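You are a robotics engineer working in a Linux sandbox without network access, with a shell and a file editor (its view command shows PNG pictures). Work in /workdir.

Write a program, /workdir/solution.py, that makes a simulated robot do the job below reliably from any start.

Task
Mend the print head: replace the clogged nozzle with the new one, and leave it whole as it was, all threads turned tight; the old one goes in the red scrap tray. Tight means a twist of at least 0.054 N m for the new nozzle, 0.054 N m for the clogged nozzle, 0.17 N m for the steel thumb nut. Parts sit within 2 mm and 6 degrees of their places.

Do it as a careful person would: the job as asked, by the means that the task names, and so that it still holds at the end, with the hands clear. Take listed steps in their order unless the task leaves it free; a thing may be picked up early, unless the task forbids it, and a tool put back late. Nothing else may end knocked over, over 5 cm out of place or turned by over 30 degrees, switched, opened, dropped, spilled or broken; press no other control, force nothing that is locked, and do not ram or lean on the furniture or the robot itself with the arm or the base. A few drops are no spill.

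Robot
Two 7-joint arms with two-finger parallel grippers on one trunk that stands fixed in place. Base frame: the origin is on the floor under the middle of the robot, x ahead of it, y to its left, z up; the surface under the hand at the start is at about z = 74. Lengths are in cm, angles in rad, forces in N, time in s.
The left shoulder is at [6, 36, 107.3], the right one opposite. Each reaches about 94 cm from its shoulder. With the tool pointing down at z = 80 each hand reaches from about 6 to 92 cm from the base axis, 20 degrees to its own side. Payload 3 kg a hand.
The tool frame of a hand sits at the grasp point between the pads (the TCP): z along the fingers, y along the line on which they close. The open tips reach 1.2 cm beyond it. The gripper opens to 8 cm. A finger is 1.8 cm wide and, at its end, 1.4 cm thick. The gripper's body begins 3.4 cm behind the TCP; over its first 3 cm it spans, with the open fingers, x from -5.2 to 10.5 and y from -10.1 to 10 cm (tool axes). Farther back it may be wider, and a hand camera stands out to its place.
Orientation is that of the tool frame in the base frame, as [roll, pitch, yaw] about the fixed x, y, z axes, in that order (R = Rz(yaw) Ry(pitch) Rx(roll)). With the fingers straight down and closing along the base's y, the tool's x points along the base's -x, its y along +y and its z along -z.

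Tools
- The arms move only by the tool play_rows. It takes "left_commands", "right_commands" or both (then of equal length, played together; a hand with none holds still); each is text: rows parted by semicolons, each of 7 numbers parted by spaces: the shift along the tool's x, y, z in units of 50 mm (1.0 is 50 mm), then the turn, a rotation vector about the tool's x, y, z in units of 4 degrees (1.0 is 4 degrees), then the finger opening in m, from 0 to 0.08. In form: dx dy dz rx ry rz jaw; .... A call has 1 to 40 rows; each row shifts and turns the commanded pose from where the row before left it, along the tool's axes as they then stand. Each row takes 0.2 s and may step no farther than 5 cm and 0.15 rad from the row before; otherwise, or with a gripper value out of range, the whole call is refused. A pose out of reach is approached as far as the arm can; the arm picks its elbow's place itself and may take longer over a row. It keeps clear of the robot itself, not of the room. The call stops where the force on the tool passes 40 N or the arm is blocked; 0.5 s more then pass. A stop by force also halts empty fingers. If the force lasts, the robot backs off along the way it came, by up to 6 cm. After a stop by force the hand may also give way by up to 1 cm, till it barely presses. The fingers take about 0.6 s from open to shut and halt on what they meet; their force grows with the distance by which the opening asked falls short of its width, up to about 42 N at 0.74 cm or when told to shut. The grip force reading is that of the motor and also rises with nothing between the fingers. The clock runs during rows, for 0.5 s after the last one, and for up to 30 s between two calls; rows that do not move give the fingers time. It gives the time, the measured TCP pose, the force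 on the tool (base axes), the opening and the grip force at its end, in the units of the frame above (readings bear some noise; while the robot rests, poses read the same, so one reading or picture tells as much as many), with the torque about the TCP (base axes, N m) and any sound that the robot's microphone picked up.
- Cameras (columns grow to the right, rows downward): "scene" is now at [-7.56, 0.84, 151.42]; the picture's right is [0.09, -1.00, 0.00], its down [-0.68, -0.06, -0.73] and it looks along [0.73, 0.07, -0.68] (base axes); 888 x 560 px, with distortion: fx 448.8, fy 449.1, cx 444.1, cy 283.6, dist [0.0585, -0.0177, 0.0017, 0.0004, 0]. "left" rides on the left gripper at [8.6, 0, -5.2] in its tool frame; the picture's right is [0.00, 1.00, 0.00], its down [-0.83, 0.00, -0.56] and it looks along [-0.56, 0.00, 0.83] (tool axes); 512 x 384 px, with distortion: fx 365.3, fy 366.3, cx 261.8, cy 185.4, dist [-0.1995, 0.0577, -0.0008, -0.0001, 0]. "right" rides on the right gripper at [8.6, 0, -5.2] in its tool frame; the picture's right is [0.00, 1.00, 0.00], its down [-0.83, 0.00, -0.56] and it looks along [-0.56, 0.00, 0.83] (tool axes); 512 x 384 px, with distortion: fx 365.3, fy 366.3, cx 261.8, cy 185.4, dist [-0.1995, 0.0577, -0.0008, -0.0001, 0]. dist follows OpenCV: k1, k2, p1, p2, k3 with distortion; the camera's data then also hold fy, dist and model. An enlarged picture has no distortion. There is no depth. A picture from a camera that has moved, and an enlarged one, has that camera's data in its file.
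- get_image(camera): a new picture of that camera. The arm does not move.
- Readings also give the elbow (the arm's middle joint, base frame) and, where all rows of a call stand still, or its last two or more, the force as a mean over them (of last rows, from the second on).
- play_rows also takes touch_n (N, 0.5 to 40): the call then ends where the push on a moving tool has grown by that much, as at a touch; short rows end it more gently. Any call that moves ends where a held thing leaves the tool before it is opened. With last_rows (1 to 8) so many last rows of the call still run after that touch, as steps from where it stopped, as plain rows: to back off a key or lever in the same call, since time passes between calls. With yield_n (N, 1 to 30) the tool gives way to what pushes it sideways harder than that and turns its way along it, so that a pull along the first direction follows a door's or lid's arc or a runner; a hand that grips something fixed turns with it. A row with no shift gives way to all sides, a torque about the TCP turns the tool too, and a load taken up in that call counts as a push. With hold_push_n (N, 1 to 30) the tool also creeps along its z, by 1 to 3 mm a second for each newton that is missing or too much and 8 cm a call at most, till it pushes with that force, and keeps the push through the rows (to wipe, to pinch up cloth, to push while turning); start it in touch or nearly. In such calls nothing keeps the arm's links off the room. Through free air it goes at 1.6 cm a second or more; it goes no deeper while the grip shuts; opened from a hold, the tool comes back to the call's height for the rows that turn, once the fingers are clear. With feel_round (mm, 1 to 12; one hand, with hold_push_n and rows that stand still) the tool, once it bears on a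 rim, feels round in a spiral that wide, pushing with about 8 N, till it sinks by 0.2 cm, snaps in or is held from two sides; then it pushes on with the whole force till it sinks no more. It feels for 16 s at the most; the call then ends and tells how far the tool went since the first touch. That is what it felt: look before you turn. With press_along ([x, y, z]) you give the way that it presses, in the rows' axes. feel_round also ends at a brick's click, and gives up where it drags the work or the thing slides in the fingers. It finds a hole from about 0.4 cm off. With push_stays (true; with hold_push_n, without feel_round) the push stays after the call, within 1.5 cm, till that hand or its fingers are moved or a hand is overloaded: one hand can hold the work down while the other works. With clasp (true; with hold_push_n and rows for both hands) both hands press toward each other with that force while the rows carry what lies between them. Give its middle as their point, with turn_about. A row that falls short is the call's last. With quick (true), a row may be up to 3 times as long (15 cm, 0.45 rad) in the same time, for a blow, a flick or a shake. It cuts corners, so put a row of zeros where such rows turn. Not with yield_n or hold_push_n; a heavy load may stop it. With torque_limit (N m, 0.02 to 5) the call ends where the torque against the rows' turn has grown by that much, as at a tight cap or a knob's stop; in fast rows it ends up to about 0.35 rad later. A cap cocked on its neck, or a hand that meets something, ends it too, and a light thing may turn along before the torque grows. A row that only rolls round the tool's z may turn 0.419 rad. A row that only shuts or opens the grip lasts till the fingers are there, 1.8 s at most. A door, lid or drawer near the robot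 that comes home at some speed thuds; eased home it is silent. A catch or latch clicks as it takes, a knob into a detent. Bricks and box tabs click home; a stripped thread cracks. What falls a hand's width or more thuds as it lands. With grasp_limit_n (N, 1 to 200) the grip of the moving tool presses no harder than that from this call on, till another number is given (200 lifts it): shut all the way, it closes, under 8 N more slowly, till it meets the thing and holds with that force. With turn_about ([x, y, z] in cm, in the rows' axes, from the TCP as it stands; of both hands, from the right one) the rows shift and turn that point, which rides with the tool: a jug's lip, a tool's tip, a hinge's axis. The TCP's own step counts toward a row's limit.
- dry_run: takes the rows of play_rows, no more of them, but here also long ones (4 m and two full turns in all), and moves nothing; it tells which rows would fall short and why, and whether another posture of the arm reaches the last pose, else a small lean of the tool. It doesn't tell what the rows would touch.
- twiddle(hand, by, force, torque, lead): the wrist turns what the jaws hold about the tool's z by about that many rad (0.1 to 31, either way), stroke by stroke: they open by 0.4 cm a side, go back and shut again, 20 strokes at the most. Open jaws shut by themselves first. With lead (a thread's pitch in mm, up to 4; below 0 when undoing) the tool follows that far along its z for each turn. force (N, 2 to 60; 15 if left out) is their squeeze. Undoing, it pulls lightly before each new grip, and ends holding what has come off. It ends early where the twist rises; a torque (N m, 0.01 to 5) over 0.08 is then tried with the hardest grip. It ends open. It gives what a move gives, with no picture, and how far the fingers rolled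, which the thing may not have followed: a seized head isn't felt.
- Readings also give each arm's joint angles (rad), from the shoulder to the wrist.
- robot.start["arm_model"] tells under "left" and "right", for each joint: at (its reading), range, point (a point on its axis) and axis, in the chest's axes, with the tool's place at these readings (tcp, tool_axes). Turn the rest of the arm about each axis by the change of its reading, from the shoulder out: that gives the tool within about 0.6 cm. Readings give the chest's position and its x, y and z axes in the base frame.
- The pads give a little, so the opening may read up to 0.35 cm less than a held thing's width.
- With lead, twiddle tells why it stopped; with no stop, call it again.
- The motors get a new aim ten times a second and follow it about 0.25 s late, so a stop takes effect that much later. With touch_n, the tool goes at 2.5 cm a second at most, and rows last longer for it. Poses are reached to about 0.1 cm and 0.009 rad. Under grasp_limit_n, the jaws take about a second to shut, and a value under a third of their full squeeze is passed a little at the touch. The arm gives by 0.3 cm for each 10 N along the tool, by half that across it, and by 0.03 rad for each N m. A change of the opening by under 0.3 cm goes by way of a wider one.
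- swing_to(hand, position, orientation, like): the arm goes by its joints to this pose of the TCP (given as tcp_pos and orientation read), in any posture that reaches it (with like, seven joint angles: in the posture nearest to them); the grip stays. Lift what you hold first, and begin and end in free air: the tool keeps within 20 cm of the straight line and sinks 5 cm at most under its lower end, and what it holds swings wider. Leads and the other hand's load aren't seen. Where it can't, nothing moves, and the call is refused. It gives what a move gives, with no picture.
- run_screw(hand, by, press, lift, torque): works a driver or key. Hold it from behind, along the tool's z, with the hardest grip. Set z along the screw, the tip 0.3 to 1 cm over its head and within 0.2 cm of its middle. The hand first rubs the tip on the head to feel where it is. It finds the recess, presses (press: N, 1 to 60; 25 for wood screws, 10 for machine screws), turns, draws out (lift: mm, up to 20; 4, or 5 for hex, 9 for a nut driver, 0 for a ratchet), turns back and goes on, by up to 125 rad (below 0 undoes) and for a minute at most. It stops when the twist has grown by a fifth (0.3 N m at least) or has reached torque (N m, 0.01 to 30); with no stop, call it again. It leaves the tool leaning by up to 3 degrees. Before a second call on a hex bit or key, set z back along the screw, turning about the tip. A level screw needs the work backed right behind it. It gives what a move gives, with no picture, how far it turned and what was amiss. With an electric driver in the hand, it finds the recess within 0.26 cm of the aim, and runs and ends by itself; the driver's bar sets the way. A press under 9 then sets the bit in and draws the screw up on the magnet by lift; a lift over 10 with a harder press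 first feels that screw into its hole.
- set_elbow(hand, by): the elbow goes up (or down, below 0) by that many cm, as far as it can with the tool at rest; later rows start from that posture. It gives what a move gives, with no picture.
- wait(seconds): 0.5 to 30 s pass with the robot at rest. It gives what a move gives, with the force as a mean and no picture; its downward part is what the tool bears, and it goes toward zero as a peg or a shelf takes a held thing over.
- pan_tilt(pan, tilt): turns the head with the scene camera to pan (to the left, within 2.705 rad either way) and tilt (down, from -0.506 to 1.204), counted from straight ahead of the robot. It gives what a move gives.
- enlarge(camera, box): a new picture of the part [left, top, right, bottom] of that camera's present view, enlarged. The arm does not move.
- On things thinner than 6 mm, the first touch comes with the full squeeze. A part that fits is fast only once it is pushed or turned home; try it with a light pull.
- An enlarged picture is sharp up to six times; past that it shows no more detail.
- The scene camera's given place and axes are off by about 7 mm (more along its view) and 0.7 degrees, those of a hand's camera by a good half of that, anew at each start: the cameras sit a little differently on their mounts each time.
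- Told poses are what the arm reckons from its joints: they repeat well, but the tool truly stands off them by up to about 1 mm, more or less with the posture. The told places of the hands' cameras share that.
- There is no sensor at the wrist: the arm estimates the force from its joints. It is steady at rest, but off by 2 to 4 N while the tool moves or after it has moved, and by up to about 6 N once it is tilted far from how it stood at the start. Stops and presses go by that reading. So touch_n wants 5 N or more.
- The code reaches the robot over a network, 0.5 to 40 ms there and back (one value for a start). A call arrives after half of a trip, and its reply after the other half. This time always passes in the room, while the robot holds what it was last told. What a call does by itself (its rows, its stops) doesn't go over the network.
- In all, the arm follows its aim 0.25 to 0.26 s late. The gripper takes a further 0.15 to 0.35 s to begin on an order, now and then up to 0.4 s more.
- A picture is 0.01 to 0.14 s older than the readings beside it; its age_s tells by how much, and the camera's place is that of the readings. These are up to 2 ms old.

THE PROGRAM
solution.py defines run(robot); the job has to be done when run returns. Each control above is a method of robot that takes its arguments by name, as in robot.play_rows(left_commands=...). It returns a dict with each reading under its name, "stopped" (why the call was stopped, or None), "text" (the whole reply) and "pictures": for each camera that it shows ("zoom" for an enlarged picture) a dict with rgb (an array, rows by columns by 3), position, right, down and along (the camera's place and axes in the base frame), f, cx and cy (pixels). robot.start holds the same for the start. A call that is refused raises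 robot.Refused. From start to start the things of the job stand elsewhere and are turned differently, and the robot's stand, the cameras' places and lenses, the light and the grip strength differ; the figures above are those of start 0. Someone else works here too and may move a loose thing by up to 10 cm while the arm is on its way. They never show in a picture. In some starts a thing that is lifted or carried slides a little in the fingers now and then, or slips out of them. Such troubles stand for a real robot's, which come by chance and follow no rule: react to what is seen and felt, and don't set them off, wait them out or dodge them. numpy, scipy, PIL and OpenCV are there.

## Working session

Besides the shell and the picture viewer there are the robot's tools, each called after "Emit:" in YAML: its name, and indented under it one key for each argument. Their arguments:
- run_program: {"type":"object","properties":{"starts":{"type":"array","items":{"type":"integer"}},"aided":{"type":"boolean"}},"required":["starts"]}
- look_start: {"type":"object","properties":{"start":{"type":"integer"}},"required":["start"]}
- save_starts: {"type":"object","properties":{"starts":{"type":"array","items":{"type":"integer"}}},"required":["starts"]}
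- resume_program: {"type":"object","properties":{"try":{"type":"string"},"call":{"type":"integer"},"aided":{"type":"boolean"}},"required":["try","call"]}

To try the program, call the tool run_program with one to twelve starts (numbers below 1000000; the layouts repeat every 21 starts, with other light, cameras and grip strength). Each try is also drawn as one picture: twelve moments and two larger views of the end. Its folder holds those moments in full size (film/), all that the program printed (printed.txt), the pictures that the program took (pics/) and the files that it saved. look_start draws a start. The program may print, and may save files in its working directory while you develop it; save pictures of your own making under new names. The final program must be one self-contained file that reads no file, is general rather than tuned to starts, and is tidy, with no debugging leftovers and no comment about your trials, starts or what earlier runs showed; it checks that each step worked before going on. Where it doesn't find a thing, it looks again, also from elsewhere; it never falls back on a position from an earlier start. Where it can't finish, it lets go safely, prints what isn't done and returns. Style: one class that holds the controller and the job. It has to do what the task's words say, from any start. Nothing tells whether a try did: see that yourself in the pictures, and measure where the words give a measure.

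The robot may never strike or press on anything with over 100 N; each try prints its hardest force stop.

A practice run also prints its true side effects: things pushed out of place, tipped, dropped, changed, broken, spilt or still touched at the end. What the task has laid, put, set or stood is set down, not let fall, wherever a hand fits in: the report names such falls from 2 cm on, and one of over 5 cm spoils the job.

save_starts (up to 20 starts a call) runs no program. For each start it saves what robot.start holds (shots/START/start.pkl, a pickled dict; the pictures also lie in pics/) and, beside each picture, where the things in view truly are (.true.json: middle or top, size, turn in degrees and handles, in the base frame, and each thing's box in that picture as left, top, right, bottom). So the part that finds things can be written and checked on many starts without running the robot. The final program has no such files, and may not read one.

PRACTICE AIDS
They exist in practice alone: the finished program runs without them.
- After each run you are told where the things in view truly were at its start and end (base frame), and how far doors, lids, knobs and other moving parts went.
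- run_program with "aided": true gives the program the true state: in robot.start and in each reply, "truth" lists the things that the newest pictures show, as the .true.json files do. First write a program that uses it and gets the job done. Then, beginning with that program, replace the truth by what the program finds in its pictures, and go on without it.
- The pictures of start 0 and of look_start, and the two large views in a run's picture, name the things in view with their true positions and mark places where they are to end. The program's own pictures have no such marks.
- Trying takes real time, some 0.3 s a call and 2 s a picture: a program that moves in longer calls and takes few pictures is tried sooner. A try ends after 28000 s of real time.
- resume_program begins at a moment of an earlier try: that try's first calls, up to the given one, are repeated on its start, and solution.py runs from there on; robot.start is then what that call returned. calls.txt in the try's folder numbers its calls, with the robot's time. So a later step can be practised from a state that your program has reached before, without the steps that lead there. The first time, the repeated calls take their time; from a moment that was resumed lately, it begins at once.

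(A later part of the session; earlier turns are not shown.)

```bash
cd /workdir; cat src/2_see.py
```

```text
    # ------------------------------------------------------------ seeing

    def look(self, camera, point=None, half=0.0):
        """An enlarged picture that reaches half cm to each side of the point; without a point, the whole view."""
        lens = self.lenses[camera]
        size = vec(*lens.rgb.shape[1::-1])
        centre, extent = size / 2, size / 2
        if point is not None:
            if camera in SIDE:
                lens.tool, lens.told = self.tool(camera)[1], compose(self.tool(camera), self.mounts[camera])
            corrected(lens, self.fixes[camera])
            extent = size / 2 * np.clip(half * pixels_per_cm(lens, point) / (size[0] / 2), 1 / 6, 1)
            centre = np.clip(project(lens, point), extent, size - extent)
        box = np.r_[np.maximum(centre - extent, 0), np.minimum(centre + extent, size)]
        picture = list(self.robot.enlarge(camera=camera, box=box.round(1).tolist())['pictures'].values())[0]
        view = make_view(picture, self.tool(camera)[1] if camera in SIDE else np.eye(3), self.fixes[camera])
        if camera in SIDE:
            view.blockers = [(gripper(round(self.width(camera), 1)), self.tool(camera))]
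        return view

    def in_sight(self, target, stations, without=None):
        """From which of the stations the hand's camera sees the point past the known things."""
        eyes = np.array([to_world(pose_of(station), self.mounts[self.hand][0]) for station in stations])
        return ~hidden(self.bodies(without), eyes, np.tile(target, (len(eyes), 1)))

    def in_frame(self, target, stations):
        """From which of the stations the point lies well within the hand camera's picture, above the fingers."""
        x, y, z = np.array([to_local(compose(pose_of(station), self.mounts[self.hand]), target) for station in stations]).T
        return (np.abs(x) < 0.45 * z) & (y > -0.35 * z) & (y < 0.15 * z)

    def face(self, target, bearings, away, pitch=0, roll=0):
        """Turns the hand's camera on a point, from one of the bearings (degrees); gives the one taken or None."""
        outward = heading(target - self.shoulder(self.hand))
        place, axes = self.mounts[self.hand]
        options = []
        for (rank, bearing), farther, back, lean in product(enumerate(bearings), (0, 3, 6, 10), (0, 3, 6, 10, 15), (0, 20)):
            angles = outward + bearing * DEG * SIDE[self.hand], pitch * DEG, roll * DEG
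            angles += lean * DEG * vec(0, -np.cos(bearing * DEG), np.sin(bearing * DEG * SIDE[self.hand]))
            position = (target - attitude(*angles) @ (place + (away + farther) * axes[:, 2])
                        - back * turn(outward * UP)[:, 0])
            options.append((0.1 * (rank + farther + back + lean / 2), self.hand, station_at(position, *angles), bearing))
        stations = [option[2] for option in options]
        faults = 2.0 * ~self.in_sight(target, stations) + 30 * ~self.in_frame(target, stations)
        plan = self.choose([(cost + fault, *rest) for (cost, *rest), fault in zip(options, faults)],
                           self.obstacles(self.width(), load=True))
        return plan.extra if plan and plan.cost < 6 and plan.gap > 0.5 and self.travel(plan.station) else None

    def engage(self, hand):
        if hand not in self.calibrated:
            self.calibrate(hand)
        self.take_over(hand)

    def turn_to(self, point):
        """Puts the other hand to work if the point is out of this one's reach."""
        spare = {hand: self.spare_reach(hand, station_at(point)) for hand in SIDE}
        if not self.held and spare[self.hand] < min(-2, max(spare.values()) - 3):
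            self.engage(max(spare, key=spare.get))

    def scan(self, view, thing, upright_only=False):
        """Where the thing may be in this view: (score, pose), the best first."""
        view, found = behind(view, self.bodies(thing)), []
        ways = [(grip_height(thing, spin), spin) for spin in orientations(thing, thing.tilts[:1 if upright_only else None])]
        for pixel in seeds(view, thing, self.head[0][2] + thing.grip[2]):
            for level in self.levels(thing, view, pixel):
                spot = on_plane(view, pixel, level + 1.2)
                reach = min(np.linalg.norm((spot - self.shoulder(hand))[:2]) for hand in SIDE)
                if len(found) < 45 and reach < 98 and self.charted_gap(spot[None])[0] > -3 - thing.size / 2:
                    poses = [placed(thing, on_plane(view, pixel, level + height), spin) for height, spin in ways]
                    found.append(search(view, thing, poses, 0.35 * thing.size))
        return sorted(found, key=lambda item: -item[0])

    def spot(self, camera, view, thing, upright_only=False):
        """Takes a closer picture of each likely place in the view; gives the poses that hold up, the best first."""
        tried, found = [], []
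        for score, pose in self.scan(view, thing, upright_only):
            centre = to_world(pose, thing.grip)
            if score < LIKELY / 3 or len(tried) == 5 or found and best_of(found)[0] > SURE:
                break
            if all(np.linalg.norm(centre - other) > thing.size / 2 for other in tried + self.ruled_out):
                tried.append(centre)
                found += self.scan(self.look(camera, centre, 2 + 1.3 * thing.size), thing, upright_only)[:1]
        return [pose for score, pose in sorted(found, key=lambda item: -item[0]) if score > LIKELY]

    def find_head(self):
        for hand in SIDE:
            self.hand = hand
            self.rest()
        self.hand = None
        head, (pan, tilt) = assembly(self.mounted), self.now['head pan, tilt']
        for swing in (0, 0.5, -0.5):
            if swing:
                self.now = self.robot.pan_tilt(pan=pan + swing, tilt=tilt)
                self.lenses['scene'] = make_view(self.robot.get_image(camera='scene')['pictures']['scene'])
            lens = self.lenses['scene']
            found = [pose for score, pose in self.scan(self.look('scene', on_plane(lens, lens.centre, BENCH), 70), head)
                     if score > 0.15]
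            for pose in sorted(found, key=lambda pose: np.linalg.norm(pose[0][:2])):
                view = self.look('scene', pose[0], 48)
                score, pose = search(view, head, [spun(head, pose, a * DEG * UP) for a in range(-15, 16, 5)], 2)
                if score > 0.22:
                    self.head = fit([view], head, pose, (1, 1, 0, 0, 0, 0.2), reaches=(0.6, 0.3, 0.15))[1]
                    return view
        raise RuntimeError('the print head was not found')

    def survey(self):
        """Finds the head and the loose things, chooses the main hand and calibrates it."""
        view = self.find_head()
        self.draw_chart(view)
        for thing in (TRAY, NEW):
            for pose in self.spot('scene', view, thing, upright_only=True)[:1]:
                self.lies[thing.name] = pose
        self.draw_chart(view)
        self.main = max(SIDE, key=lambda hand: min(self.spare_reach(hand, station_at(self.seat(part, 3)[0]))
                                                   for part in (NEW, NUT)))
        rough = self.head[0]
        self.calibrate(self.main)
        self.touch_head()
        shift = self.head[0] - rough
        self.fixes['scene'][:3] = shift
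        self.lies = {name: (position + shift, axes) for name, (position, axes) in self.lies.items()}
        self.draw_chart(corrected(view, self.fixes['scene']))
        self.set_jaw(4.0)
        if TRAY.name not in self.lies:
            self.find(TRAY)
        if NEW.name not in self.lies or not self.examine(NEW, self.lies.pop(NEW.name)):
            self.find(NEW)
        self.draw_chart(view)

    def calibrate(self, hand):
        """Sees the head from many sides, and finds both its pose and the hand camera's error from that."""
        self.take_over(hand)
        self.set_jaw(4.0)
        head, views, poses = assembly(self.mounted), [], []
        for bearing, away, pitch, roll in ((0, 24, 0, 0), (-80, 15, -10, 0), (-40, 23, -15, 0), (20, 23, -15, -15),
                                           (50, 14, 0, 10), (100, 23, 0, 15), (160, 15, 15, -10), (185, 23, 30, 0)):
            target = to_world(self.head, vec(0, -1, 5))
            if self.face(target + 4 * UP, [bearing], away - 4, pitch, roll) is None:
                continue
            view = self.look(hand, target, 9 if views else 14)
            score, pose = search(view, head, [spun(head, self.head, a * DEG * UP) for a in (0, -6, 6)], 3 if views else 6)
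            share, pose = fit([view], head, pose, (1, 1, 1, 0.02, 0.02, 0.1), reaches=(0.6, 0.4, 0.2, 0.1))
            if score > 0.15 and share > 0.35:
                if not views and not self.calibrated:
                    self.head = np.r_[pose[0][:2], self.head[0][2]], turn(heading(pose[1][:, 0]) * UP)
                views.append(view)
                poses.append(pose)
        if len(views) < 4:
            raise RuntimeError('the print head could not be measured')
        self.fixes[hand], pose = adjust(views, head, poses, self.head, 0.02 if self.calibrated else 0.3)
        if not self.calibrated:
            self.head = pose
        self.calibrated.add(hand)

    def touch_head(self):
        """Touches the top of the nut to learn the height of the head better than pictures tell it."""
        top = self.seat(NUT, NUT.solids[:, 7].max())[0]
        station = station_at(top + 1.2 * UP, self.stroke_middle(NUT))
        station[:3] -= turn(heading(top - self.shoulder(self.hand)) * UP)[:, 0] * 0.4
        self.set_jaw(0.3)
        self.travel(raised(station, 2))
        rise = self.lower(station, 5, 1.5)
        self.glide(raised(station, rise + 2))
        if abs(rise) > 1:
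            raise RuntimeError('the thumb nut was not where it was seen')
        self.head = self.head[0] + rise * UP, self.head[1]
        self.fixes[self.hand][2] -= rise

    def check_head(self, view):
        """Corrects the head's place for the arm's present posture."""
        if self.held:
            view = behind(view, [(self.held.part, self.load_pose())])
        share, pose = fit([view], assembly(self.mounted), self.head, (0.05, 0.05, 0, 0, 0, 0.001), reaches=(0.2, 0.1, 0.06))
        if share > 0.3:
            self.head = pose

    def check_load(self, view):
        """Measures how the part sits between the fingers; tells whether it was seen there."""
        part, tool = self.held.part, self.tool()
        pose = compose(tool, squared(part, self.held.pose, self.width()))
        freedom = 0.1, 0.03, 0.15, 0.015 + 0.5 * max(0, self.width() - part.width), 0.06, 0.02 * (part is DUCT)
        best = fit([view], part, pose, freedom, tool[1], (0.15, 0.1, 0.06))
        for tilt, down in product((0, -10, 10), (0, 0.3, 0.6, -0.3)) if best[0] < 0.75 else ():
            position, axes = spun(part, pose, tilt * DEG * tool[1][:, 1])
            other = fit([view], part, (position - down * UP, axes), freedom, tool[1], (0.25, 0.12, 0.06))
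            best = other if other[0] > best[0] + 0.05 else best
        if best[0] > 0.45:
            self.held.pose = relative(tool, best[1])
        return best[0] > 0.45

    def seen_seated(self, part, rise=0.0):
        """Looks whether the part sits level in its seat, at about this rise."""
        pose = self.seat(part, rise)
        view = self.look(self.hand, to_world(pose, part.grip), 3 + 0.4 * part.size)
        share, seen = fit([behind(view, self.bodies(part))], part, pose, (0.02, 0.02, 0.2, 0.02, 0.02, 0))
        return share > 0.55 and abs(seen[0][2] - pose[0][2]) < 0.25 and seen[1][2, 2] > np.cos(5 * DEG)

    def close_look(self, thing, radius, share_wanted):
        """Looks at a loose thing where it is thought to be and corrects its pose; tells whether it is there."""
        pose = self.lies[thing.name]
        view = behind(self.look(self.hand, to_world(pose, thing.grip), radius + 1.5 + 0.6 * thing.size), self.bodies(thing))
        is_round = thing.size < 5 and abs(pose[1][2, 2]) > 0.95
        poses = [spun(thing, pose, a * DEG * UP) for a in ((0,) if is_round else (0, -7, 7, -14, 14))]
        share, pose = best_of(fit([view], thing, start, (0.3, 0.3, 0, 0, 0, 0 if is_round else 0.1))
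                              for start in (pose, search(view, thing, poses, radius)[1]))
        if share > share_wanted and search(view, thing, [pose], 0.1)[0] > LIKELY / 2:
            self.lies[thing.name] = pose
            return True
        self.mislay(thing)
        return False

    def mislay(self, thing):
        self.missing[thing.name] = to_world(self.lies.pop(thing.name), thing.grip)

    def outlooks(self, last):
        """Yields (camera, view): over the last place, from the head, and then from all round the print head."""
        self.turn_to(last)
        for bearings in ((0, 40, -40), (150, 110, 180)):
            if self.face(last, bearings, 24, 10) is not None:
                yield self.hand, self.look(self.hand)
        self.rest()
        yield 'scene', self.look('scene', self.head[0], 48)
        for x, y in ((-12, -24), (8, -24), (8, -8), (-12, -8), (-12, 8), (8, 8), (8, 24), (-12, 24)):
            if self.face(to_world(self.head, vec(x, y, 0)), (120, 150, 90, 180), 27, 25) is not None:
                yield self.hand, self.look(self.hand)

    def find(self, thing):
        """Looks for a thing that is not where it was, and learns how it rests."""
        last = self.missing.pop(thing.name, self.head[0])
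        last = np.r_[last[:2], self.head[0][2] + 2]
        self.ruled_out = []
        if not self.held:
            self.set_jaw(4.0)
        if thing is not TRAY and np.linalg.norm((last - self.seat(thing)[0])[:2]) < 3:
            if self.examine(thing, self.seat(thing, thing.turns * thing.lead)):
                return
        for camera, view in self.outlooks(last):
            for pose in self.spot(camera, view, thing):
                if thing is TRAY:
                    self.lies[thing.name] = pose
                if thing is TRAY or self.examine(thing, pose):
                    return
                self.ruled_out.append(to_world(pose, thing.grip))
        raise RuntimeError('the %s was not found' % thing.name)

    def examine(self, part, pose):
        """Sees a part from two sides to tell just where and which way up it is; tells whether it is there at all."""
        self.turn_to(to_world(pose, part.grip))
        for bearings in ((20, 60, -20, 100, -60, 140, 180), (160, 120, -40, 80, 0, 40, -80)):
            centre, views = to_world(pose, part.grip), []
            for _ in range(2):
                bearing = self.face(centre, bearings, 15 + 0.4 * part.size)
                if bearing is None:
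                    return False
                views.append(behind(self.look(self.hand, centre, 4 + 0.5 * part.size), self.bodies()))
                bearings = sorted(bearings, key=lambda other: abs(abs(other - bearing) - 100))[:3]
            confidence, pose = locate(views, part, centre)
            if not 0.35 < confidence < 0.6:
                break
        if confidence > 0.5:
            self.lies[part.name] = pose
        return confidence > 0.5
```

```bash
cd /workdir; cat src/3_job.py
```

```text
    # ------------------------------------------------------------ handling

    def seat(self, part, rise=0.0):
        return to_world(self.head, part.seat + rise * UP), self.head[1]

    def grasps(self, part, pose, hands, attitudes, holds):
        """Options for choose: each attitude with each hold, which shifts the part across and out of the fingers."""
        centre, options = to_world(pose, part.grip), []
        floor = to_world(pose, wire(part, 0.3))[:, 2].min() + 0.17
        seen = self.in_sight(centre, [station_at(centre + 4.5 * UP, *angles) for angles in attitudes], part)
        for (yaw, pitch, roll), clear in zip(attitudes, seen):
            axes = attitude(yaw, pitch, roll)
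            upright = upright_pitch(pose[1][:, 2] @ axes)
            tips = np.abs(axes[2]) @ vec(0.95, part.opening / 2 + 1.4, 1.2)
            cost = 0.2 * abs(pitch) + 0.3 * (abs(roll) > 0.01) + 2.5 * abs(roll) + 2 * (not clear)
            cost += sum(3 * max(0, 1 - angle_between(axes, miss) / 0.6) for miss in self.misses)
            if part is not OLD:
                cost += (0.6 * (abs(upright) > 0.05) + 0.7 * abs(upright)
                         + 5 * abs(upright - np.clip(upright, *vec(*part.span) * DEG)))
            for aside, out in holds:
                position = centre - axes @ vec(aside, 0, part.depth + out)
                position[2] = max(position[2], floor + tips)
                hold = purchase(part, relative((position, axes), pose))
                options += [(cost + abs(aside) + 2 * out + 8 * max(0, 0.6 - hold) + 2.5 * (hand != self.main)
                             + 0.1 * self.unwound(hand, centre, yaw)[1], hand, station_at(position, yaw, pitch, roll), None)
                            for hand in hands if hold > 0.3]
        return options

    def plan_grasp(self, part, near=None):
        """The best way to take a loose part: a coarse search, unless a plan is at hand, and a fine one round it."""
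        pose, obstacles = self.lies[part.name], self.obstacles(part.opening, part)
        yaws = grip_yaws(part, pose)
        if near is None:
            attitudes = list(product(yaws, np.arange(-30, 51, 10) * DEG, np.arange(-20, 21, 10) * DEG))
            near = self.choose(self.grasps(part, pose, SIDE, attitudes, [(0, 0), (0.45, 0.2), (-0.45, 0.2)]), obstacles)
        if near is None:
            return None
        yaw, pitch, roll = near.station[3:]
        steps = vec(0, -5, 5) * DEG
        yaws = yaw + steps if len(yaws) > 2 else [min(yaws, key=lambda other: abs(wrap(other - yaw)))]
        attitudes = list(product(yaws, pitch + steps, np.clip(roll + steps, -20 * DEG, 20 * DEG)))
        holds = list(product((0, 0.3, -0.3, 0.55, -0.55), (0, 0.2)))
        plan = self.choose(self.grasps(part, pose, [near.hand], attitudes, holds), obstacles)
        return plan if plan and plan.gap > 0 else None

    def placings(self, point, yaws, pitch, roll=0.0, resting=True):
        """Options for choose that bring the held part to rest on a point, or else its grip point there."""
        part, pose = self.held.part, self.held.pose
        centre = to_world(pose, part.grip)
        if resting:
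            point = point - UP * ((to_world(pose, wire(part, 0.3)) - centre) @ attitude(0, pitch, roll)[2]).min()
        now = self.station()[3]
        return [(0.1 * abs(self.unwound(self.hand, point, yaw)[0] - now), self.hand,
                 station_at(point - attitude(yaw, pitch, roll) @ centre, yaw, pitch, roll), None) for yaw in yaws]

    def close_on(self, part, pose):
        """Shuts the fingers on a part that rests in this pose; tells whether they hold it."""
        self.set_jaw(0.0, part.squeeze)
        pose = relative(self.tool(), pose)
        if not part.width - 0.25 < self.width() < np.ptp(to_world(pose, wire(part, 0.3))[:, 1]) + 0.2:
            return False
        self.held = Record(part=part, pose=squared(part, pose, self.width()), width=self.width())
        self.lies.pop(part.name, None)
        return True

    def grip_unchanged(self):
        return self.held.part.width - 0.3 < self.width() < self.held.width + 0.25

    def let_go(self):
        """Opens the fingers and leaves upward; gives the pose in which the part was left."""
        part, pose, self.held = self.held.part, self.load_pose(), None
        self.set_jaw(part.opening)
        self.glide(raised(self.station(), 3.5), 0.75)
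        return pose

    def pick_up(self, part, just_found):
        """Takes a loose part; tells whether the hand holds it."""
        plan = None
        for height, radius in ((8, 2.5), (3.5, 0.8)):
            plan = self.plan_grasp(part, plan)
            if plan is None or len(self.misses) > 3:
                return self.drag(part)
            self.engage(plan.hand)
            self.set_jaw(part.opening)
            before = self.lies[part.name]
            if not self.travel(drawn_back(plan.station, height)):
                return self.miss(part, plan.station)
            if not self.close_look(part, radius, 0.35 if just_found else 0.55):
                return self.miss(part, plan.station) if just_found else False
        pose = self.lies[part.name]
        station = plan.station + station_at(to_world(pose, part.grip) - to_world(before, part.grip),
                                            Rotation.from_matrix(pose[1] @ before[1].T).as_rotvec()[2])
        self.settle(raised(station, 3.5), 0.05)
        if self.lower(station, 7) < 0.15:
            self.settle(station)
            if self.close_on(part, pose):
                self.misses = []
                self.glide(raised(station, 3.5), 0.5)
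                return bool(self.held)
        return self.miss(part, station)

    def miss(self, part, station):
        """Backs off after a grasp that failed, and notes to try another."""
        self.misses.append(attitude(*station[3:]))
        self.set_jaw(part.opening)
        self.glide(raised(self.station(), 4), 1.0)
        if part.name in self.lies:
            self.mislay(part)
        return False

    def drag(self, part):
        """Draws a part that the fingers do not get round toward open bench, with the shut fingertips on top of it."""
        pose, self.misses = self.lies[part.name], []
        top = np.r_[to_world(pose, part.grip)[:2], to_world(pose, wire(part, 0.3))[:, 2].max()]
        spots = [spot for _, spot in self.free_spots(part)[:30]]

        def hindrance(way):
            points = np.r_[top[:2], self.head[0][2] + 1.5] + np.outer(np.linspace(0.2, 1, 5), way)
            gaps = [distance(thing.solids, to_local(place, points)) for thing, place in self.bodies(part)]
            gap = np.min(gaps + [self.charted_gap(points)], 0)
            return 0.3 * np.linalg.norm(spots - points[-1], axis=1).mean() - gap.mean() + 5 * max(0, 0.5 - gap.min())

        leans = vec(0, -20, 20) * DEG
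        for way in sorted((6 * turn(yaw * UP)[:, 0] for yaw in YAWS[::2]), key=hindrance)[:6]:
            options = [(abs(pitch) + abs(roll) + 10 * aside + 2.5 * (hand != self.main), hand,
                        station_at(top + aside * way - 1.1 * attitude(yaw, pitch, roll)[:, 2], yaw, pitch, roll), None)
                       for hand, yaw, pitch, roll, aside in product(SIDE, YAWS, leans, leans, (0, 0.08))]
            plan = self.choose(options, self.obstacles(0.3, part), (0 * way, way / 2, way))
            if plan and plan.cost < 8 and plan.gap > -0.1:
                self.engage(plan.hand)
                self.set_jaw(0.3)
                if self.travel(raised(plan.station, 3)) and abs(self.lower(plan.station, 5, 0.8)) < 0.7:
                    self.press(between(self.station(), self.station() + station_at(way), 0.5), 5)
                self.glide(raised(self.station(), 4), 1.0)
                self.mislay(part)
                return False
        raise RuntimeError('there is no room to take the %s' % part.name)

    def lower_load(self, station, beyond):
        """Carries the part over a station and lowers it; gives how far above the station it stopped, or None."""
        if self.travel(raised(station, 1.5)) and self.held:
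            left = self.lower(station, 5, beyond)
            if self.held:
                return left
        self.glide(raised(self.station(), 2), 1.0)
        return None

    def free_spots(self, part):
        """Pairs of (cost, point) for the pieces of bare bench round the head that have room for the part."""
        spots = to_world(self.head, np.moveaxis(np.mgrid[-32:32:0.5, -32:32:0.5, 0:1][..., 0], 0, -1))
        bare = np.uint8(sample(self.chart.view, self.chart.bare, spots, 0))
        bench = cv2.fillConvexPoly(0 * bare, cv2.convexHull(cv2.findNonZero(bare)), 1)
        margins, edges = (0.5 * distance_transform_edt(np.pad(mask, 1))[1:-1:3, 1:-1:3].ravel() - part.size / 2
                          for mask in (bare, bench))
        spots = spots[::3, ::3].reshape(-1, 3)
        gaps = np.min([distance(thing.solids, to_local(pose, spots)) for thing, pose in self.bodies()], 0) - part.size / 2
        costs = (0.12 * np.linalg.norm(spots - self.head[0], axis=1) + 0.03 * np.linalg.norm(spots, axis=1)
                 + 0.3 * np.maximum(0, 4 - margins) + 0.6 * np.maximum(0, 5 - gaps) + 0.25 * np.maximum(0, 12 - edges))
        return [(costs[k], spots[k]) for k in costs.argsort() if margins[k] > 0.5 and gaps[k] > 2]

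    def park(self):
        """Sets the held part on free bench and tells whether it stands there.

        Where the hand cannot stand it up, a nozzle is laid flat, and a stouter part is left to tip toward upright.
        """
        part = self.held.part
        upright = upright_pitch(self.held.pose[1][:, 2])
        if part in (OLD, NEW):
            pitches = [upright, upright - np.sign(upright) * np.pi / 2]
        else:
            pitches = [upright, *np.clip(upright, *vec(*part.span) * DEG) * vec(1, 0.85, 0.7)]
        options = [(cost + more + 6 * abs(pitch - upright), *rest) for cost, spot in self.free_spots(part)[:100]
                   for pitch in pitches if -0.9 < pitch < 1.45 for more, *rest in self.placings(spot, YAWS, pitch)]
        plan = self.choose(options, self.obstacles(part.opening))
        if plan is None or plan.gap < 0:
            raise RuntimeError('there is no room to put the %s down' % part.name)
        left = self.lower_load(plan.station, 0.8)
        if left is None:
            return False
        sure = self.grip_unchanged() and abs(left) < 0.5 and self.load_pose()[1][2, 2] > np.cos(0.1)
        position, axes = self.let_go()
        self.lies[part.name] = np.r_[position[:2], self.head[0][2]], turn(heading(axes[:, 0]) * UP)
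        if not sure:
            self.mislay(part)
        return sure

    def approach_seat(self, part, station):
        """Brings the open fingers round a mounted part, by way of a look at the head."""
        self.take_over(self.main)
        self.set_jaw(part.opening)
        for _ in range(3):
            self.travel(raised(station, 3.5))
            before = self.head[0]
            self.check_head(self.look(self.hand, self.seat(part)[0], 6))
            station = station + station_at(self.head[0] - before)
            self.settle(raised(station, 3.5), 0.06)
            if self.lower(station, 7) < 0.15:
                self.settle(station)
                return station
        raise RuntimeError('the fingers do not get round the %s' % part.name)

    def pull_off(self, part):
        attitudes = [(yaw, 0, 0) for yaw in grip_yaws(part, self.seat(part))]
        plan = self.choose(self.grasps(part, self.seat(part), [self.main], attitudes, [(0, 0)]),
                           self.obstacles(part.opening, part))
        if plan is None:
            raise RuntimeError('the %s is out of reach' % part.name)
        station = self.approach_seat(part, plan.station)
        if not self.close_on(part, self.seat(part)):
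            raise RuntimeError('the %s could not be gripped' % part.name)
        self.mounted.remove(part)
        self.glide(raised(station, part.entry + 1.5), 0.3)

    # ------------------------------------------------------------ threads

    def stroke_middle(self, part):
        """The yaw halfway through a stroke: the fingers pass the duct's ring, and the wrist stays in its range."""
        centre = self.seat(part)[0]
        across = [self.unwound(self.main, centre, heading(self.head[1][:, 0]) + a * DEG) for a in (90, -90)]
        return min(across, key=lambda item: item[1])[0]

    def stroke_start(self, part, sense, rise):
        centre = to_world(self.seat(part, rise), part.grip) + self.felt
        return station_at(centre + part.depth * UP, self.stroke_middle(part) - sense * part.stroke / 2)

    def stroke(self, part, sense, rise, press=0.0):
        """Grips the part and turns it one stroke; sense 1 undoes. How it drags the hand tells where its axis is."""
        start = self.stroke_start(part, sense, rise)
        self.believe_reading()
        pressed = [raised(start, -press)] if press else []
        end = raised(start, -press) + station_at(0 * UP, sense * part.stroke)
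        way = [start, start] + pressed + between(raised(start, -press), end, 1, 0.41)
        if self.play(way, [part.opening] + [0.0] * (len(way) - 1), grasp_limit_n=part.wrench):
            drag = np.eye(3) - np.outer(attitude(end[3])[:, 0], attitude(start[3])[:, 0])
            self.felt += 0.4 * np.clip(np.linalg.solve(drag, self.tool()[0] - end[:3]), -0.1, 0.1) * [1, 1, 0]
        return abs(self.width() - part.width) < 0.25

    def wind_back(self, part, sense):
        here = self.station()
        ends = [station_at(here[:3], yaw) for yaw in (here[3], self.stroke_start(part, sense, 0)[3])]
        self.play([here] + between(*ends, 1, 0.41), part.opening)

    def follows(self):
        """Pulls lightly, and tells whether the part in the fingers comes along."""
        here, low = self.station(), self.tool()[0][2]
        for pull in (0.2, 0.45):
            self.glide(raised(here, pull), 0.1)
            if self.tool()[0][2] - low < pull - 0.13:
                self.glide(here, 0.15)
                return False
        return True

    def unscrew(self, part):
        thread, step = part.turns * part.lead, part.lead * part.stroke / (2 * np.pi)
        self.approach_seat(part, self.stroke_start(part, 1, 0))
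        for count in range(int(2 * thread / step)):
            if not self.stroke(part, 1, min(count * step, thread)):
                self.mounted.remove(part)
                self.lies[part.name] = self.seat(part)
                return self.miss(part, self.station())
            if (count + 1.5) * step > thread:
                carried = squared(part, relative(self.tool(), self.seat(part, thread)), part.width)
                if self.follows():
                    self.mounted.remove(part)
                    self.held = Record(part=part, pose=carried, width=part.width)
                    self.glide(raised(self.station(), part.entry + 1), 0.3)
                    return
            self.wind_back(part, 1)
        raise RuntimeError('the %s does not come off' % part.name)

    def tighten(self, part):
        """Turns the part home till its teeth are seen to stay while the fingers slip; tells whether they do."""
        thread, step = part.turns * part.lead, part.lead * part.stroke / (2 * np.pi)
        self.approach_seat(part, self.stroke_start(part, -1, thread))
        before, still = None, 0
        for count in range(int(2 * thread / step)):
            gripped = self.stroke(part, -1, max(thread - count * step, 0), 0.06 if count < 4 else 0)
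            self.wind_back(part, -1)
            if gripped and (count + 4) * step >= thread:
                view = self.look(self.hand, to_world(self.seat(part), part.grip), 2.5)
                teeth = knurl(view, part, fit([view], part, self.seat(part), (0.1, 0.1, 0, 0, 0, 0))[1])
                still = still + 1 if before is not None and abs(np.angle(teeth / before)) < 1 else 0
                before = teeth
            if not gripped or still >= 2 and (count - 1) * step >= thread:
                break
        self.glide(raised(self.station(), 3.5), 1.0)
        return still >= 2 and self.seen_seated(part)

    # ------------------------------------------------------------ the job

    def seatings(self, rise, yaws):
        """Options for choose that hold the part upright over its seat."""
        part, axes = self.held.part, self.held.pose[1]
        pitch, roll = upright_pitch(axes[:, 2]), -np.arcsin(axes[1, 2])
        if part is DUCT:
            yaws = [heading(self.head[1][:, 0]) - heading(attitude(0, pitch, roll) @ axes[:, 0])]
        return self.placings(to_world(self.seat(part, rise), part.grip), yaws, pitch, roll, resting=False)

    def set_in(self):
        """Lowers the held part into its seat and lets it go; tells whether it went in."""
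        part = self.held.part
        thread, over = part.turns * part.lead, part.entry + 0.5
        plan = self.choose(self.seatings(thread + 0.5 * (part is NEW), YAWS), self.obstacles(part.opening))
        if not plan or plan.gap < 0.05 or not part.span[0] - 6 < plan.station[4] / DEG < part.span[1] + 6:
            return False
        yaw = plan.station[3]
        for nudge in NUDGES:
            if not self.held or not self.travel(self.seating(over, yaw)) or not self.held:
                return False
            view = self.look(self.hand, self.seat(part, over)[0], 3.5 + 0.4 * part.size)
            if not self.grip_unchanged() or not self.check_load(view):
                return False
            self.check_head(view)
            above, station = (self.seating(rise, yaw) + station_at(turn(yaw * UP)[:, :2] @ nudge)
                              for rise in (over - 0.2, thread))
            self.glide(above, 1.0)
            self.settle(above, 0.04)
            self.heard = ''
            left = self.lower(station, 7 if part is COVER else 5, 0.4) if self.held else 0
            short = left > part.slack or part is COVER and 'snap' not in self.heard
            if self.held and not part.lead and short and left < 1.3:
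                self.press([self.station()] * 2, 10, feel_round=3)
                left = self.tool()[0][2] - station[2]
            if self.held and left < part.slack:
                self.lies[part.name] = self.let_go()
                if self.seen_seated(part, thread):
                    return True
                self.mislay(part)
                return False
            self.glide(raised(above, 0.4), 0.5)
        return False

    def seating(self, rise, yaw):
        station = self.seatings(rise, [yaw])[0][2]
        station[3] = self.unwound(self.hand, station[:3], station[3])[0]
        return station

    def scrap(self):
        """Lays the held part in the tray; tells whether it is there."""
        part = self.held.part
        upright = upright_pitch(self.held.pose[1][:, 2])
        for _ in range(4):
            if TRAY.name not in self.lies:
                self.find(TRAY)
            if not self.held:
                return False
            before = self.lies[TRAY.name][0]
            plan = self.choose([(cost + 2 * abs(np.cos(pitch - upright)) + 0.3 * abs(pitch - 0.4), *rest)
                                for pitch in vec(-25, 0, 25, 35) * DEG
                                for cost, *rest in self.placings(before + 0.4 * UP, YAWS, pitch)], self.obstacles(part.opening))
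            if plan is None or plan.gap < 0:
                raise RuntimeError('the scrap tray is out of reach')
            if self.travel(raised(plan.station, 4)) and self.close_look(TRAY, 3, 0.3) and self.held:
                left = self.lower_load(plan.station + station_at(self.lies[TRAY.name][0] - before), 0.1)
                if left is not None and left < 1.2:
                    self.let_go()
                    return True
        return False

    def take_off(self, part):
        if part.lead:
            self.unscrew(part)
        else:
            self.pull_off(part)
        for _ in range(ATTEMPTS):
            if not self.held:
                self.find(part)
                if self.put_away(part):
                    return
            if (self.held or self.pick_up(part, True)) and (self.scrap() if part is OLD else self.park()):
                return
        raise RuntimeError('the %s could not be put away' % part.name)

    def put_away(self, part):
        """Whether a part that has slipped may stay where it is: the clogged nozzle in the tray, others low outside it."""
        pose = self.lies[part.name]
        low = to_world(pose, wire(part, 0.3))[:, 2].max() < self.head[0][2] + 3.5
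        if TRAY.name not in self.lies:
            return low and part is not OLD
        outside = (np.abs(to_local(self.lies[TRAY.name], to_world(pose, part.grip))[:2]) - (3.6, 4.6)).max()
        return low and (outside < 0 if part is OLD else outside > 2)

    def in_seat(self, part):
        shift, spin = relative(self.seat(part, part.turns * part.lead), self.lies[part.name])
        return np.linalg.norm(shift) < 0.25 and spin[2, 2] > np.cos(5 * DEG) and (part is not DUCT or spin[0, 0] > 0.99)

    def put_on(self, part):
        for _ in range(ATTEMPTS):
            sought = not self.held and part.name not in self.lies
            if sought:
                self.find(part)
            if sought and self.in_seat(part) or (self.held or self.pick_up(part, sought)) and self.set_in():
                del self.lies[part.name]
                self.mounted.append(part)
                if not part.lead or self.tighten(part):
                    return
                self.unscrew(part)
            elif self.held:
                self.park()
        raise RuntimeError('the %s does not go into its seat' % part.name)

    def steps(self):
        return ([('survey the bench', self.survey)]
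                + [('take off the ' + part.name, partial(self.take_off, part)) for part in (NUT, DUCT, COVER, OLD)]
                + [('put on the ' + part.name, partial(self.put_on, part)) for part in (NEW, COVER, DUCT, NUT)]
                + [('clear the hands', self.rest)])

    def give_up(self):
        """Sets down what the hand holds, and takes the hand out of the way."""
        if self.hand is None:
            return
        self.aim[self.hand] = self.tool()
        with suppress(RuntimeError):
            if self.held:
                self.park()
        if self.held:
            self.lower(np.r_[self.station()[:2], self.head[0][2], self.station()[3:]], 5)
        self.held = None
        self.set_jaw(min(self.width() + 1, 8.0))
        self.glide(raised(self.station(), 4), 1.0)
        self.rest()

    def work(self):
        steps = self.steps()
        for done, (_, step) in enumerate(steps):
            try:
                step()
            except (RuntimeError, self.robot.Refused) as trouble:
                print('Stopped: %s. Not done: %s.' % (trouble, '; '.join(name for name, _ in steps[done:])))
                with suppress(RuntimeError, self.robot.Refused):
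                    self.give_up()
                return
        print('The nozzle is changed and the print head is together again.')


def run(robot):
    Repair(robot).work()
```

```bash
cd /workdir; sed -n 325,408p src/0_head.py; cat dev/ed.py dev/build.py dev/hook.py dev/lg.sh
```

```text
    return corrected(view, fix)


def corrected(view, fix):
    view.pose = view.told[0] + view.tool @ fix[:3], turn(view.tool @ fix[3:]) @ view.told[1]
    return view


def behind(view, bodies):
    """The same view, with these bodies also in the way."""
    return Record(**dict(vars(view), blockers=view.blockers + bodies))


def project(view, points):
    local = to_local(view.pose, points)
    return view.centre + view.f * local[..., :2] / np.maximum(local[..., 2:], 0.5)


def on_plane(view, pixels, z):
    """Where the rays of these pixels meet the level z."""
    flat = (np.asarray(pixels, float) - view.centre) / view.f
    rays = np.concatenate([flat, np.ones_like(flat[..., :1])], -1) @ view.pose[1].T
    return view.pose[0] + rays * (z - view.pose[0][2]) / np.minimum(rays[..., 2:], -0.02)


def pixels_per_cm(view, point):
    return view.f / max(to_local(view.pose, point)[2], 3)


def palette(view):
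    """One mask for each colour, after a white balance on the grey bench."""
    if not hasattr(view, 'masks'):
        rgb = cv2.GaussianBlur(view.rgb.astype(np.float32), (0, 0), 1)
        some = rgb[::4, ::4].reshape(-1, 3)
        grey = some[(some.min(1) > 0.72 * some.max(1)) & (some.max(1) > 70) & (some.max(1) < 250)]
        white = np.median(grey, 0) if len(grey) > 200 else np.full(3, 150)
        hue, sat, val = cv2.split(cv2.cvtColor(rgb / np.float32(white), cv2.COLOR_RGB2HSV))
        view.hsv = hue, sat, val
        yellow = (hue > 28) & (hue < 58) & (sat > 0.4)
        tape_hue = np.clip(np.percentile(np.r_[hue[yellow], 0], 75), 45.5, 49)
        view.masks = np.array([val >= 0, (sat < 0.3) & (val > 0.35), val < 0.55,
                               ((hue > 345) | (hue < 8)) & (sat > 0.4), (hue > 12) & (hue < 31) & (sat > 0.4),
                               yellow, (hue > 195) & (hue < 240) & (sat > 0.5),
                               (hue > 255) & (hue < 325) & (sat > 0.17),
                               (hue > 8) & (hue < 45) & (sat > 0.22) & (val < 0.5), yellow & (hue > tape_hue - 2)])
    return view.masks


def in_view(view, thing, pose, points):
    """Which of a thing's own points neither it nor another body hides."""
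    return ~hidden([(thing, pose)] + view.blockers, view.pose[0], to_world(pose, points))


def visible_edges(view, thing, pose, step):
    points, tangents = outline(thing, to_local(pose, view.pose[0]), step)
    keep = in_view(view, thing, pose, points)
    return points[keep], tangents[keep]


def edge_normals(view, pose, points, tangents):
    pixels = project(view, to_world(pose, points))
    along = project(view, to_world(pose, points + 0.01 * tangents)) - pixels
    along /= np.linalg.norm(along, axis=1)[:, None] + 1e-9
    return pixels, along[:, ::-1] * [-1, 1]


def fresh_colour(view, thing):
    """The pixels of the thing's colour that neither a known body nor the tape on the bench accounts for."""
    return palette(view)[thing.colour] & ~palette(view)[TAPE] & ~silhouettes(view, view.blockers, 0.2, [thing.colour])


def matches(view, thing, poses, radius):
    """Slides each of the poses over the picture by up to radius; yields its best (score, pose).

    A good place has the thing's edges, its colours inside them, and not its main colour just outside.
    """
    centre = to_world(poses[0], thing.grip)
    scale = pixels_per_cm(view, centre)
    shrink = min(1.0, 50 / thing.size / scale)
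    reach = int(radius * scale * shrink) + 1
    half = reach + int(thing.size * scale * shrink) + 4
    origin = project(view, centre) * shrink - half
    warp = np.array([[shrink, 0, -origin[0]], [0, shrink, -origin[1]]])
    shifts = np.arange(-reach, reach + 1)
import re
class F:
    def __init__(s,n): s.n='/workdir/src/'+n; s.t=open(s.n).read()
    def rep(s,a,b,count=1):
        assert a in s.t,('missing',a[:70]); assert count!=1 or s.t.count(a)==1,('many',a[:70]); s.t=s.t.replace(a,b); return s
    def fn(s,name,new):
        """replace a whole def"""
        m=re.search(r'^( *)def %s\('%name,s.t,re.M); assert m,name
        ind=m.group(1); e=re.search(r'\n\n+(?= {0,%d}\S)'%len(ind),s.t[m.end():])
        end=m.end()+e.start() if e else len(s.t.rstrip('\n'))
        s.t=s.t[:m.start()]+new.strip('\n')+s.t[end:]; return s
    def save(s): open(s.n,'w').write(s.t)
"""build.py [final] | [until=N] [verbose] [resume=runs/xxx:step] [extra=file]"""
import sys,glob,pickle,zlib,base64
a=dict(x.split('=') if '=' in x else (x,1) for x in sys.argv[1:])
src=''.join(open(f).read() for f in sorted(glob.glob('/workdir/src/[0-9]_*.py')))
if 'final' not in a:
    res=None
    if 'resume' in a:
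        d,i=a['resume'].split(':'); n,st=pickle.load(open(f'/workdir/{d}/state_{i}.pkl','rb'))
        for v in list(st['lenses'].values())+([st['chart'].view] if st['chart'] else []):
            for k in('masks','hsv','tone'): vars(v).pop(k,None)
            v.rgb=v.rgb*0
        res=(base64.b64encode(zlib.compress(pickle.dumps(st))).decode(),int(i),n); print('resume at call',n)
    src+=f"\nRESUME={res!r}\nUNTIL={a.get('until',99)}\nVERBOSE={'verbose' in a}\nEXTRA=None\nDROPS={a.get('drops',0)}\nSEED={a.get('seed',0)}\n"+open('/workdir/dev/hook.py').read()
    if 'extra' in a: src+=open(a['extra']).read()
open('/workdir/solution.py','w').write(src); compile(src,'s','exec')


# ================= dev harness =================
import pickle as _pk, time as _t, traceback as _tb, base64 as _b64, zlib as _z, sys as _sys
np.set_printoptions(precision=2, suppress=True, linewidth=200)
_log = open('log.txt', 'w')
def L(*a):
    print(*a, file=_log); _log.flush()
def _short(x):
    if not x: return ''
    return 'TOUCH' if 'as much as was as' in x else 'SLIP' if 'left the tool' in x else x[:200]
class Proxy:
    def __init__(s, robot, n0=0):
        s.__dict__.update(r=robot, n=n0, truth={}, t=0, job=None)
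    def __getattr__(s, name):
        f = getattr(s.r, name)
        if name in ('start', 'Refused'): return f
        def g(**kw):
            o = f(**kw); s.n += 1; s.t = o.get('time', s.t)
            if 'truth' in o and o.get('pictures'):
                s.truth = {}
                for t in o['truth']:
                    if 'centre' in t or 'top' in t: s.truth[t['name']] = t
            if name == 'play_rows':
                h = 'left' if 'left_commands' in kw else 'right'
                odd = {k: v for k, v in o.items() if k in ('heard',) or 'reach' in k}
                if o['stopped'] or odd or VERBOSE:
                    L('   #%d t%.0f' % (s.n, s.t), _sys._getframe(3).f_code.co_name, _sys._getframe(4).f_code.co_name, o[h+'_tcp_pos'], 'F', o[h+'_wrist_force'], 'w', o[h+'_gripper_width'], 'T', o[h+'_torque'][2], _short(o['stopped']), str(odd)[:400] if odd else '')
            return o
        return g
_TN = {'thumb nut': 'steel thumb nut', 'heater cover': 'silicone heater cover', 'scrap tray': 'red scrap tray'}
def _tru(job, thing):
    t = job.robot.truth.get(_TN.get(thing.name, thing.name))
    return t and (t.get('centre', t.get('top')), t.get('yaw'), t.get('tilt'))
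def _est(thing, pose):
    c = to_world(pose, vec(0.45, -0.8, 1) if thing is DUCT else thing.solids[:, 7].max() / 2 * UP)
    return '%s yaw %.0f tilt %.1f' % (c, heading(pose[1][:, 0]) / DEG - 90, np.arccos(np.clip(pose[1][2, 2], -1, 1)) / DEG)
_search, _fit, _knurl = search, fit, knurl
_J = []
def search(view, thing, poses, radius):
    r = _search(view, thing, poses, radius); who = _sys._getframe(1).f_code.co_name
    if who not in ('scan', 'locate', 'judged', '<listcomp>'): L('      search', who.replace('close_look', 'close_look' if radius > 0.1 else 'verify'), thing.name, '%.2f' % r[0])
    return r
def fit(views, thing, pose, *a, **k):
    r = _fit(views, thing, pose, *a, **k); job = _J[0]; who = _sys._getframe(1).f_code.co_name.replace('<genexpr>', 'look')
    if who in ('judged', '<listcomp>'): return r
    if who == 'check_load' and k.get('x', a[-1])[0] > 0.2: return r
    L('      fit', who, thing.name, 'v%s' % getattr(views[-1], 'id', '?'), '%.2f' % r[0], 'moved', to_world(r[1], thing.grip) - to_world(pose, thing.grip),
      _est(thing, r[1]), 'TRUE', _tru(job, thing))
    _pk.dump((thing, pose, r[1], a, k, views[-1].pose, views[-1].blockers), open('fit_%s_%s.pkl' % (getattr(views[-1], 'id', 'x'), thing.name.split()[0]), 'wb'))
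    return r
_best = locate
def locate(views, part, rough):
    r = _best(views, part, rough); L('      stance', part.name, [v.id for v in views], '%.2f' % r[0], _est(part, r[1]), 'axis', r[1][1][:, 2], 'TRUE', _tru(_J[0], part))
    _pk.dump((part.name, rough, [v.id for v in views], [v.blockers for v in views]), open('stance_%d.pkl' % views[-1].id, 'wb')); return r
def knurl(view, part, pose):
    r = _knurl(view, part, pose); L('      knurl %.3f %.0f' % (abs(r), np.angle(r) / DEG)); return r
class Dev(Repair):
    def look(s, camera, point=None, half=0.0):
        v = Repair.look(s, camera, point, half); v.id = s.robot.n
        _pk.dump(dict(jpg=cv2.imencode('.png', v.rgb[..., ::-1])[1], told=v.told, tool=v.tool, f=v.f, centre=v.centre, fix=s.fixes[camera].copy(), camera=camera,
                      blockers=v.blockers, truth=s.robot.truth, head=s.head, mounted=[p.name for p in s.mounted], lies=dict(s.lies), held=s.held,
                      who=_sys._getframe(1).f_code.co_name, now={k: x for k, x in s.now.items() if k not in ('pictures', 'truth', 'text')}), open('view_%d.pkl' % v.id, 'wb'))
        return v
    def scan(s, view, thing, *a, **k):
        r = Repair.scan(s, view, thing, *a, **k)
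        L('      scan', thing.name, 'v%s' % view.id, len(r), ['%.2f %s' % (sc, _est(thing, p)) for sc, p in r[:3]], 'TRUE', _tru(s, thing)); return r
    def choose(s, options, obstacles, *a):
        t = _t.time(); r = Repair.choose(s, options, obstacles, *a)
        L('    choose', _sys._getframe(1).f_code.co_name, len(options), r and '%s %s yaw %.0f pitch %.0f roll %.0f cost %.2f room %s spare %.1f' % (r.hand, r.station[:3], r.station[3] / DEG, r.station[4] / DEG, r.station[5] / DEG, r.cost, np.array(s.room(r.station, obstacles)), s.spare_reach(r.hand, r.station)), '%.1fs' % (_t.time() - t)); return r
def _trace(name):
    def f(s, *a, **k):
        L('  >', name, '#%d t%.0f' % (s.robot.n, s.robot.t), *[x.name for x in a if hasattr(x, 'name')])
        r = getattr(Repair, name)(s, *a, **k)
        if name == 'calibrate' or name == 'touch_head': L('    fix', s.fixes[s.hand][:3], s.fixes[s.hand][3:] / DEG, 'head', s.head[0], '%.2f' % (heading(s.head[1][:, 0]) / DEG))
        if name == 'check_load' and s.held: L('      load', _est(s.held.part, s.load_pose()))
        if isinstance(r, (bool, np.bool_, float)): L('  <', name, r)
        return r
    setattr(Dev, name, f)
for _n in 'calibrate touch_head find examine miss pick_up park set_in scrap unscrew tighten pull_off follows lower press drag let_go close_on seen_seated put_away check_load'.split():
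    if hasattr(Repair, _n): _trace(_n)
def _events():
    x = open('log.txt').read()
    print({k: x.count(v) for k, v in dict(drops='DROPPED', injected='INJECT', finds='> find', misses='> miss', parks='> park', setins='> set_in', drags='> drag', presses='> press', reach='out of reach').items() if v in x})
def _dropped(s):
    r = Repair.dropped(s)
    if r: L('  DROPPED', '#%d' % s.robot.n, s.missing)
    return r
Dev.dropped = _dropped
_count = {}
def _play(s, stations, jaws=None, **o):
    if s.held and _sys._getframe(1).f_code.co_name == 'travel': L('    carry', s.held.part.name, len(stations), 'top %.0f' % max(x[2] for x in stations))
    if DROPS and s.held and not o and len(stations) > 4 and jaws is None and _sys._getframe(1).f_code.co_name == 'travel':
        part = s.held.part
        if _count.get(part.name, 0) < 2 and _J[1].random() < DROPS:
            _count[part.name] = _count.get(part.name, 0) + 1
            k = int(_J[1].integers(0, len(stations) - 1)); way = list(stations[:k + 3])
            way += [way[-1]] * (k + 9 - len(way))
            L('  INJECT', part.name, way[k][:3])
            Repair.play(s, way, [0] * k + [part.opening + 0.5] * 3 + [0] * 6)
            return False
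    return Repair.play(s, stations, jaws, **o)
Dev.play = _play
def _state(job):
    d = {k: v for k, v in vars(job).items() if k != 'robot'}
    d['mounted'] = [p.name for p in job.mounted]; d['now'] = None
    return d
def run(robot):
    px = Proxy(robot, RESUME[2] if RESUME else 0); t0 = _t.time()
    if RESUME:
        job = Dev.__new__(Dev); vars(job).update(_pk.loads(_z.decompress(_b64.b64decode(RESUME[0])))); job.robot = px; job.now = robot.start
        job.mounted = [THINGS[n] for n in job.mounted]
    else: job = Dev(px)
    _J[:] = [job, np.random.default_rng(int(abs(robot.start['left_tcp_pos'][0]) * 1000) + SEED)]
    for i, (name, step) in enumerate(job.steps()):
        if RESUME and i < RESUME[1]: continue
        if i >= UNTIL: break
        L('==', i, name, '#%d t%.0f real %.0f' % (px.n, px.t, _t.time() - t0))
        _pk.dump((px.n, _state(job)), open('state_%d.pkl' % i, 'wb'))
        try: step()
        except Exception as e:
            L(_tb.format_exc()); print('FAILED', name, '#%d' % px.n, repr(e)[:150]); _events(); job.give_up(); return
    if EXTRA: EXTRA(job)
    _events(); print('done #%d t%.0f real %.0f' % (px.n, px.t, _t.time() - t0))
#!/bin/bash
# lg.sh dir [from-step] [width] [to-step]
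grep -v "glide settle\|set_jaw\|wind_back\|> lower\|> let_go\|> close_on\|glide let_go\|fit calibrate\|search calibrate\|search close_look\|> seen_seated\|choose face\|> examine\|< examine True\|> put_away\|> check_load\|< check_load True\|< seen_seated True\|< close_on True\|follows\|fit tighten\|knurl\|  load \[\|fit check_head\|> pick_up\|< pick_up True\|< miss\|> set_in\|> press\|< drag\|choose plan_grasp 270\|carry\|scan .*\['0.[012]\|scan .* 0 \[\]" /workdir/runs/$1/log.txt | awk '!/^   #/ || /SLIP|heard|stopped|reach/' | sed -n "/^== ${2:-}/,/^== ${4:-99}/p" | sed "s/  */ /g; s/print head/head/; s/TRUE None//; s/\(lower -\?[0-9]*\.[0-9][0-9]\)[0-9e-]*/\1/; s/', '.*'\] TRUE/ TRUE/; s/new nozzle/NEW/; s/clogged nozzle/OLD/; s/thumb nut/NUT/; s/heater cover/COVER/; s/cooling duct/DUCT/; s/moved \[[^]]*\] //; s/ [0-9.]*s$//; s/axis \[[^]]*\] //; s/\([0-9]\.[0-9]\)[0-9]\([] ]\)/\1\2/g; s/\[ /[/g" | grep -v "< lower -\?0.0" | awk '/fit look/{ if (prev==$4) next; prev=$4 } {print}' | cut -c1-${3:-190}
```

```bash
cd /workdir; cat lab/t21.py; ls lab; cat lab/t9.py lab/t11.py | head -80; ls runs/032_start41 | head; ls runs/033_start35 runs/034_start35 | head -30
```

```text
exec(open('/workdir/lab/lib.py').read())
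exec(''.join(open(f).read() for f in sorted(glob.glob('/workdir/src/[1-9]_*.py'))))
import re
from multiprocessing import Pool
def one(f):
    v=V(f); d=v.d
    if d['who']!='set_in' or d['held'] is None: return
    j=Repair.__new__(Repair); j.now=d['now']; j.hand=d['camera']; j.held=d['held']; j.held.part=part=THINGS[j.held.part.name]
    t=tr(list(d['truth'].values()),part.name.split()[-1] if part is not NEW else 'new')
    if not t: return
    hd=d['head']; log=open(f.rsplit('/',1)[0]+'/log.txt').read()
    c0=to_world(j.load_pose(),part.grip); t0=time.time()
    shares=[]; g=globals(); _f=g['fit']
    def ff(*a,**k):
        r=_f(*a,**k); shares.append(r[0]); return r
    g['fit']=ff; ok=j.check_load(v); g['fit']=_f
    p=j.load_pose(); c=to_world(p,vec(0.45,-0.8,1) if part is DUCT else part.solids[:,7].max()/2*UP)
    pitch=np.arctan2(j.tool()[1][2,0],-j.tool()[1][2,2])/DEG
    err=c-vec(*t['centre'])
    return '%s %s pitch %.0f ok %d first %.2f best %.2f n %d moved %s err %s tilt %.0f/%s %.1fs'%(f[5:-4],part.name.split()[-1],pitch,ok,shares[0],max(shares),len(shares),to_world(p,part.grip)-c0,err,np.arccos(p[1][2,2])/DEG,t.get('tilt'),time.time()-t0),abs(pitch)>25 or shares[0]<0.75
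fs=[]
for d in sorted(sum((glob.glob('runs/'+a) for a in sys.argv[1:]),[])):
    try: fs+=['%s/view_%s.pkl'%(d,n) for n in re.findall(r'fit check_load .*? v(\d+)',open(d+'/log.txt').read())]
    except: pass
with Pool(4) as P:
    for r in P.map(one,fs):
        if r and r[1]: print(r[0])
b1.pkl
b2.pkl
b_new.pkl
b_tray.pkl
bundle.py
cal0.py
col.py
hist.py
lib.py
t1.py
t10.py
t11.py
t12.py
t13.py
t14.py
t15.py
t16.py
t17.py
t18.py
t19.py
t2.py
t20.py
t21.py
t3.py
t4.py
t5.py
t6.py
t7.py
t8.py
t9.py
tri.py
vis.py
exec(open('/workdir/lab/lib.py').read())
ims=[]
for a in sys.argv[1:]:
    run,n=a.split(':'); run=glob.glob('runs/0*'+run.replace('/','_start'))[-1]
    v=V(f'{run}/view_{n}.pkl'); ims.append(cv2.resize(np.ascontiguousarray(v.rgb[...,::-1]),(480,int(480*v.rgb.shape[0]/v.rgb.shape[1])),interpolation=cv2.INTER_AREA))
sheet(ims,3)
exec(open('/workdir/lab/lib.py').read())
ims=[]
for a in sys.argv[1:]:
    run,n,name=a.split(':'); run=glob.glob('runs/0*'+run.replace('/','_start'))[-1]
    v=V(f'{run}/view_{n}.pkl'); thing,p0,p,_,_,v.pose,v.blockers=load(f'{run}/fit_{n}_{name}.pkl')
    im=draw(v,thing,p,s=2,step=.08)
    try:
        h=load(f'{run}/fit_{n}_print.pkl'); v.blockers=h[6]; draw(v,h[0],h[2],im,col=(255,0,255),step=.1)
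    except: pass
    ims.append(cv2.resize(im,(760,570),interpolation=cv2.INTER_AREA))
sheet(ims,2)
calls.txt
film
film.png
fit_112_print.pkl
fit_11_print.pkl
fit_125_print.pkl
fit_13_print.pkl
fit_150_scrap.pkl
fit_158_new.pkl
fit_15_print.pkl
runs/033_start35:
calls.txt
film
film.png
pics
printed.txt
solution.py

runs/034_start35:
calls.txt
film
film.png
pics
printed.txt
solution.py
```

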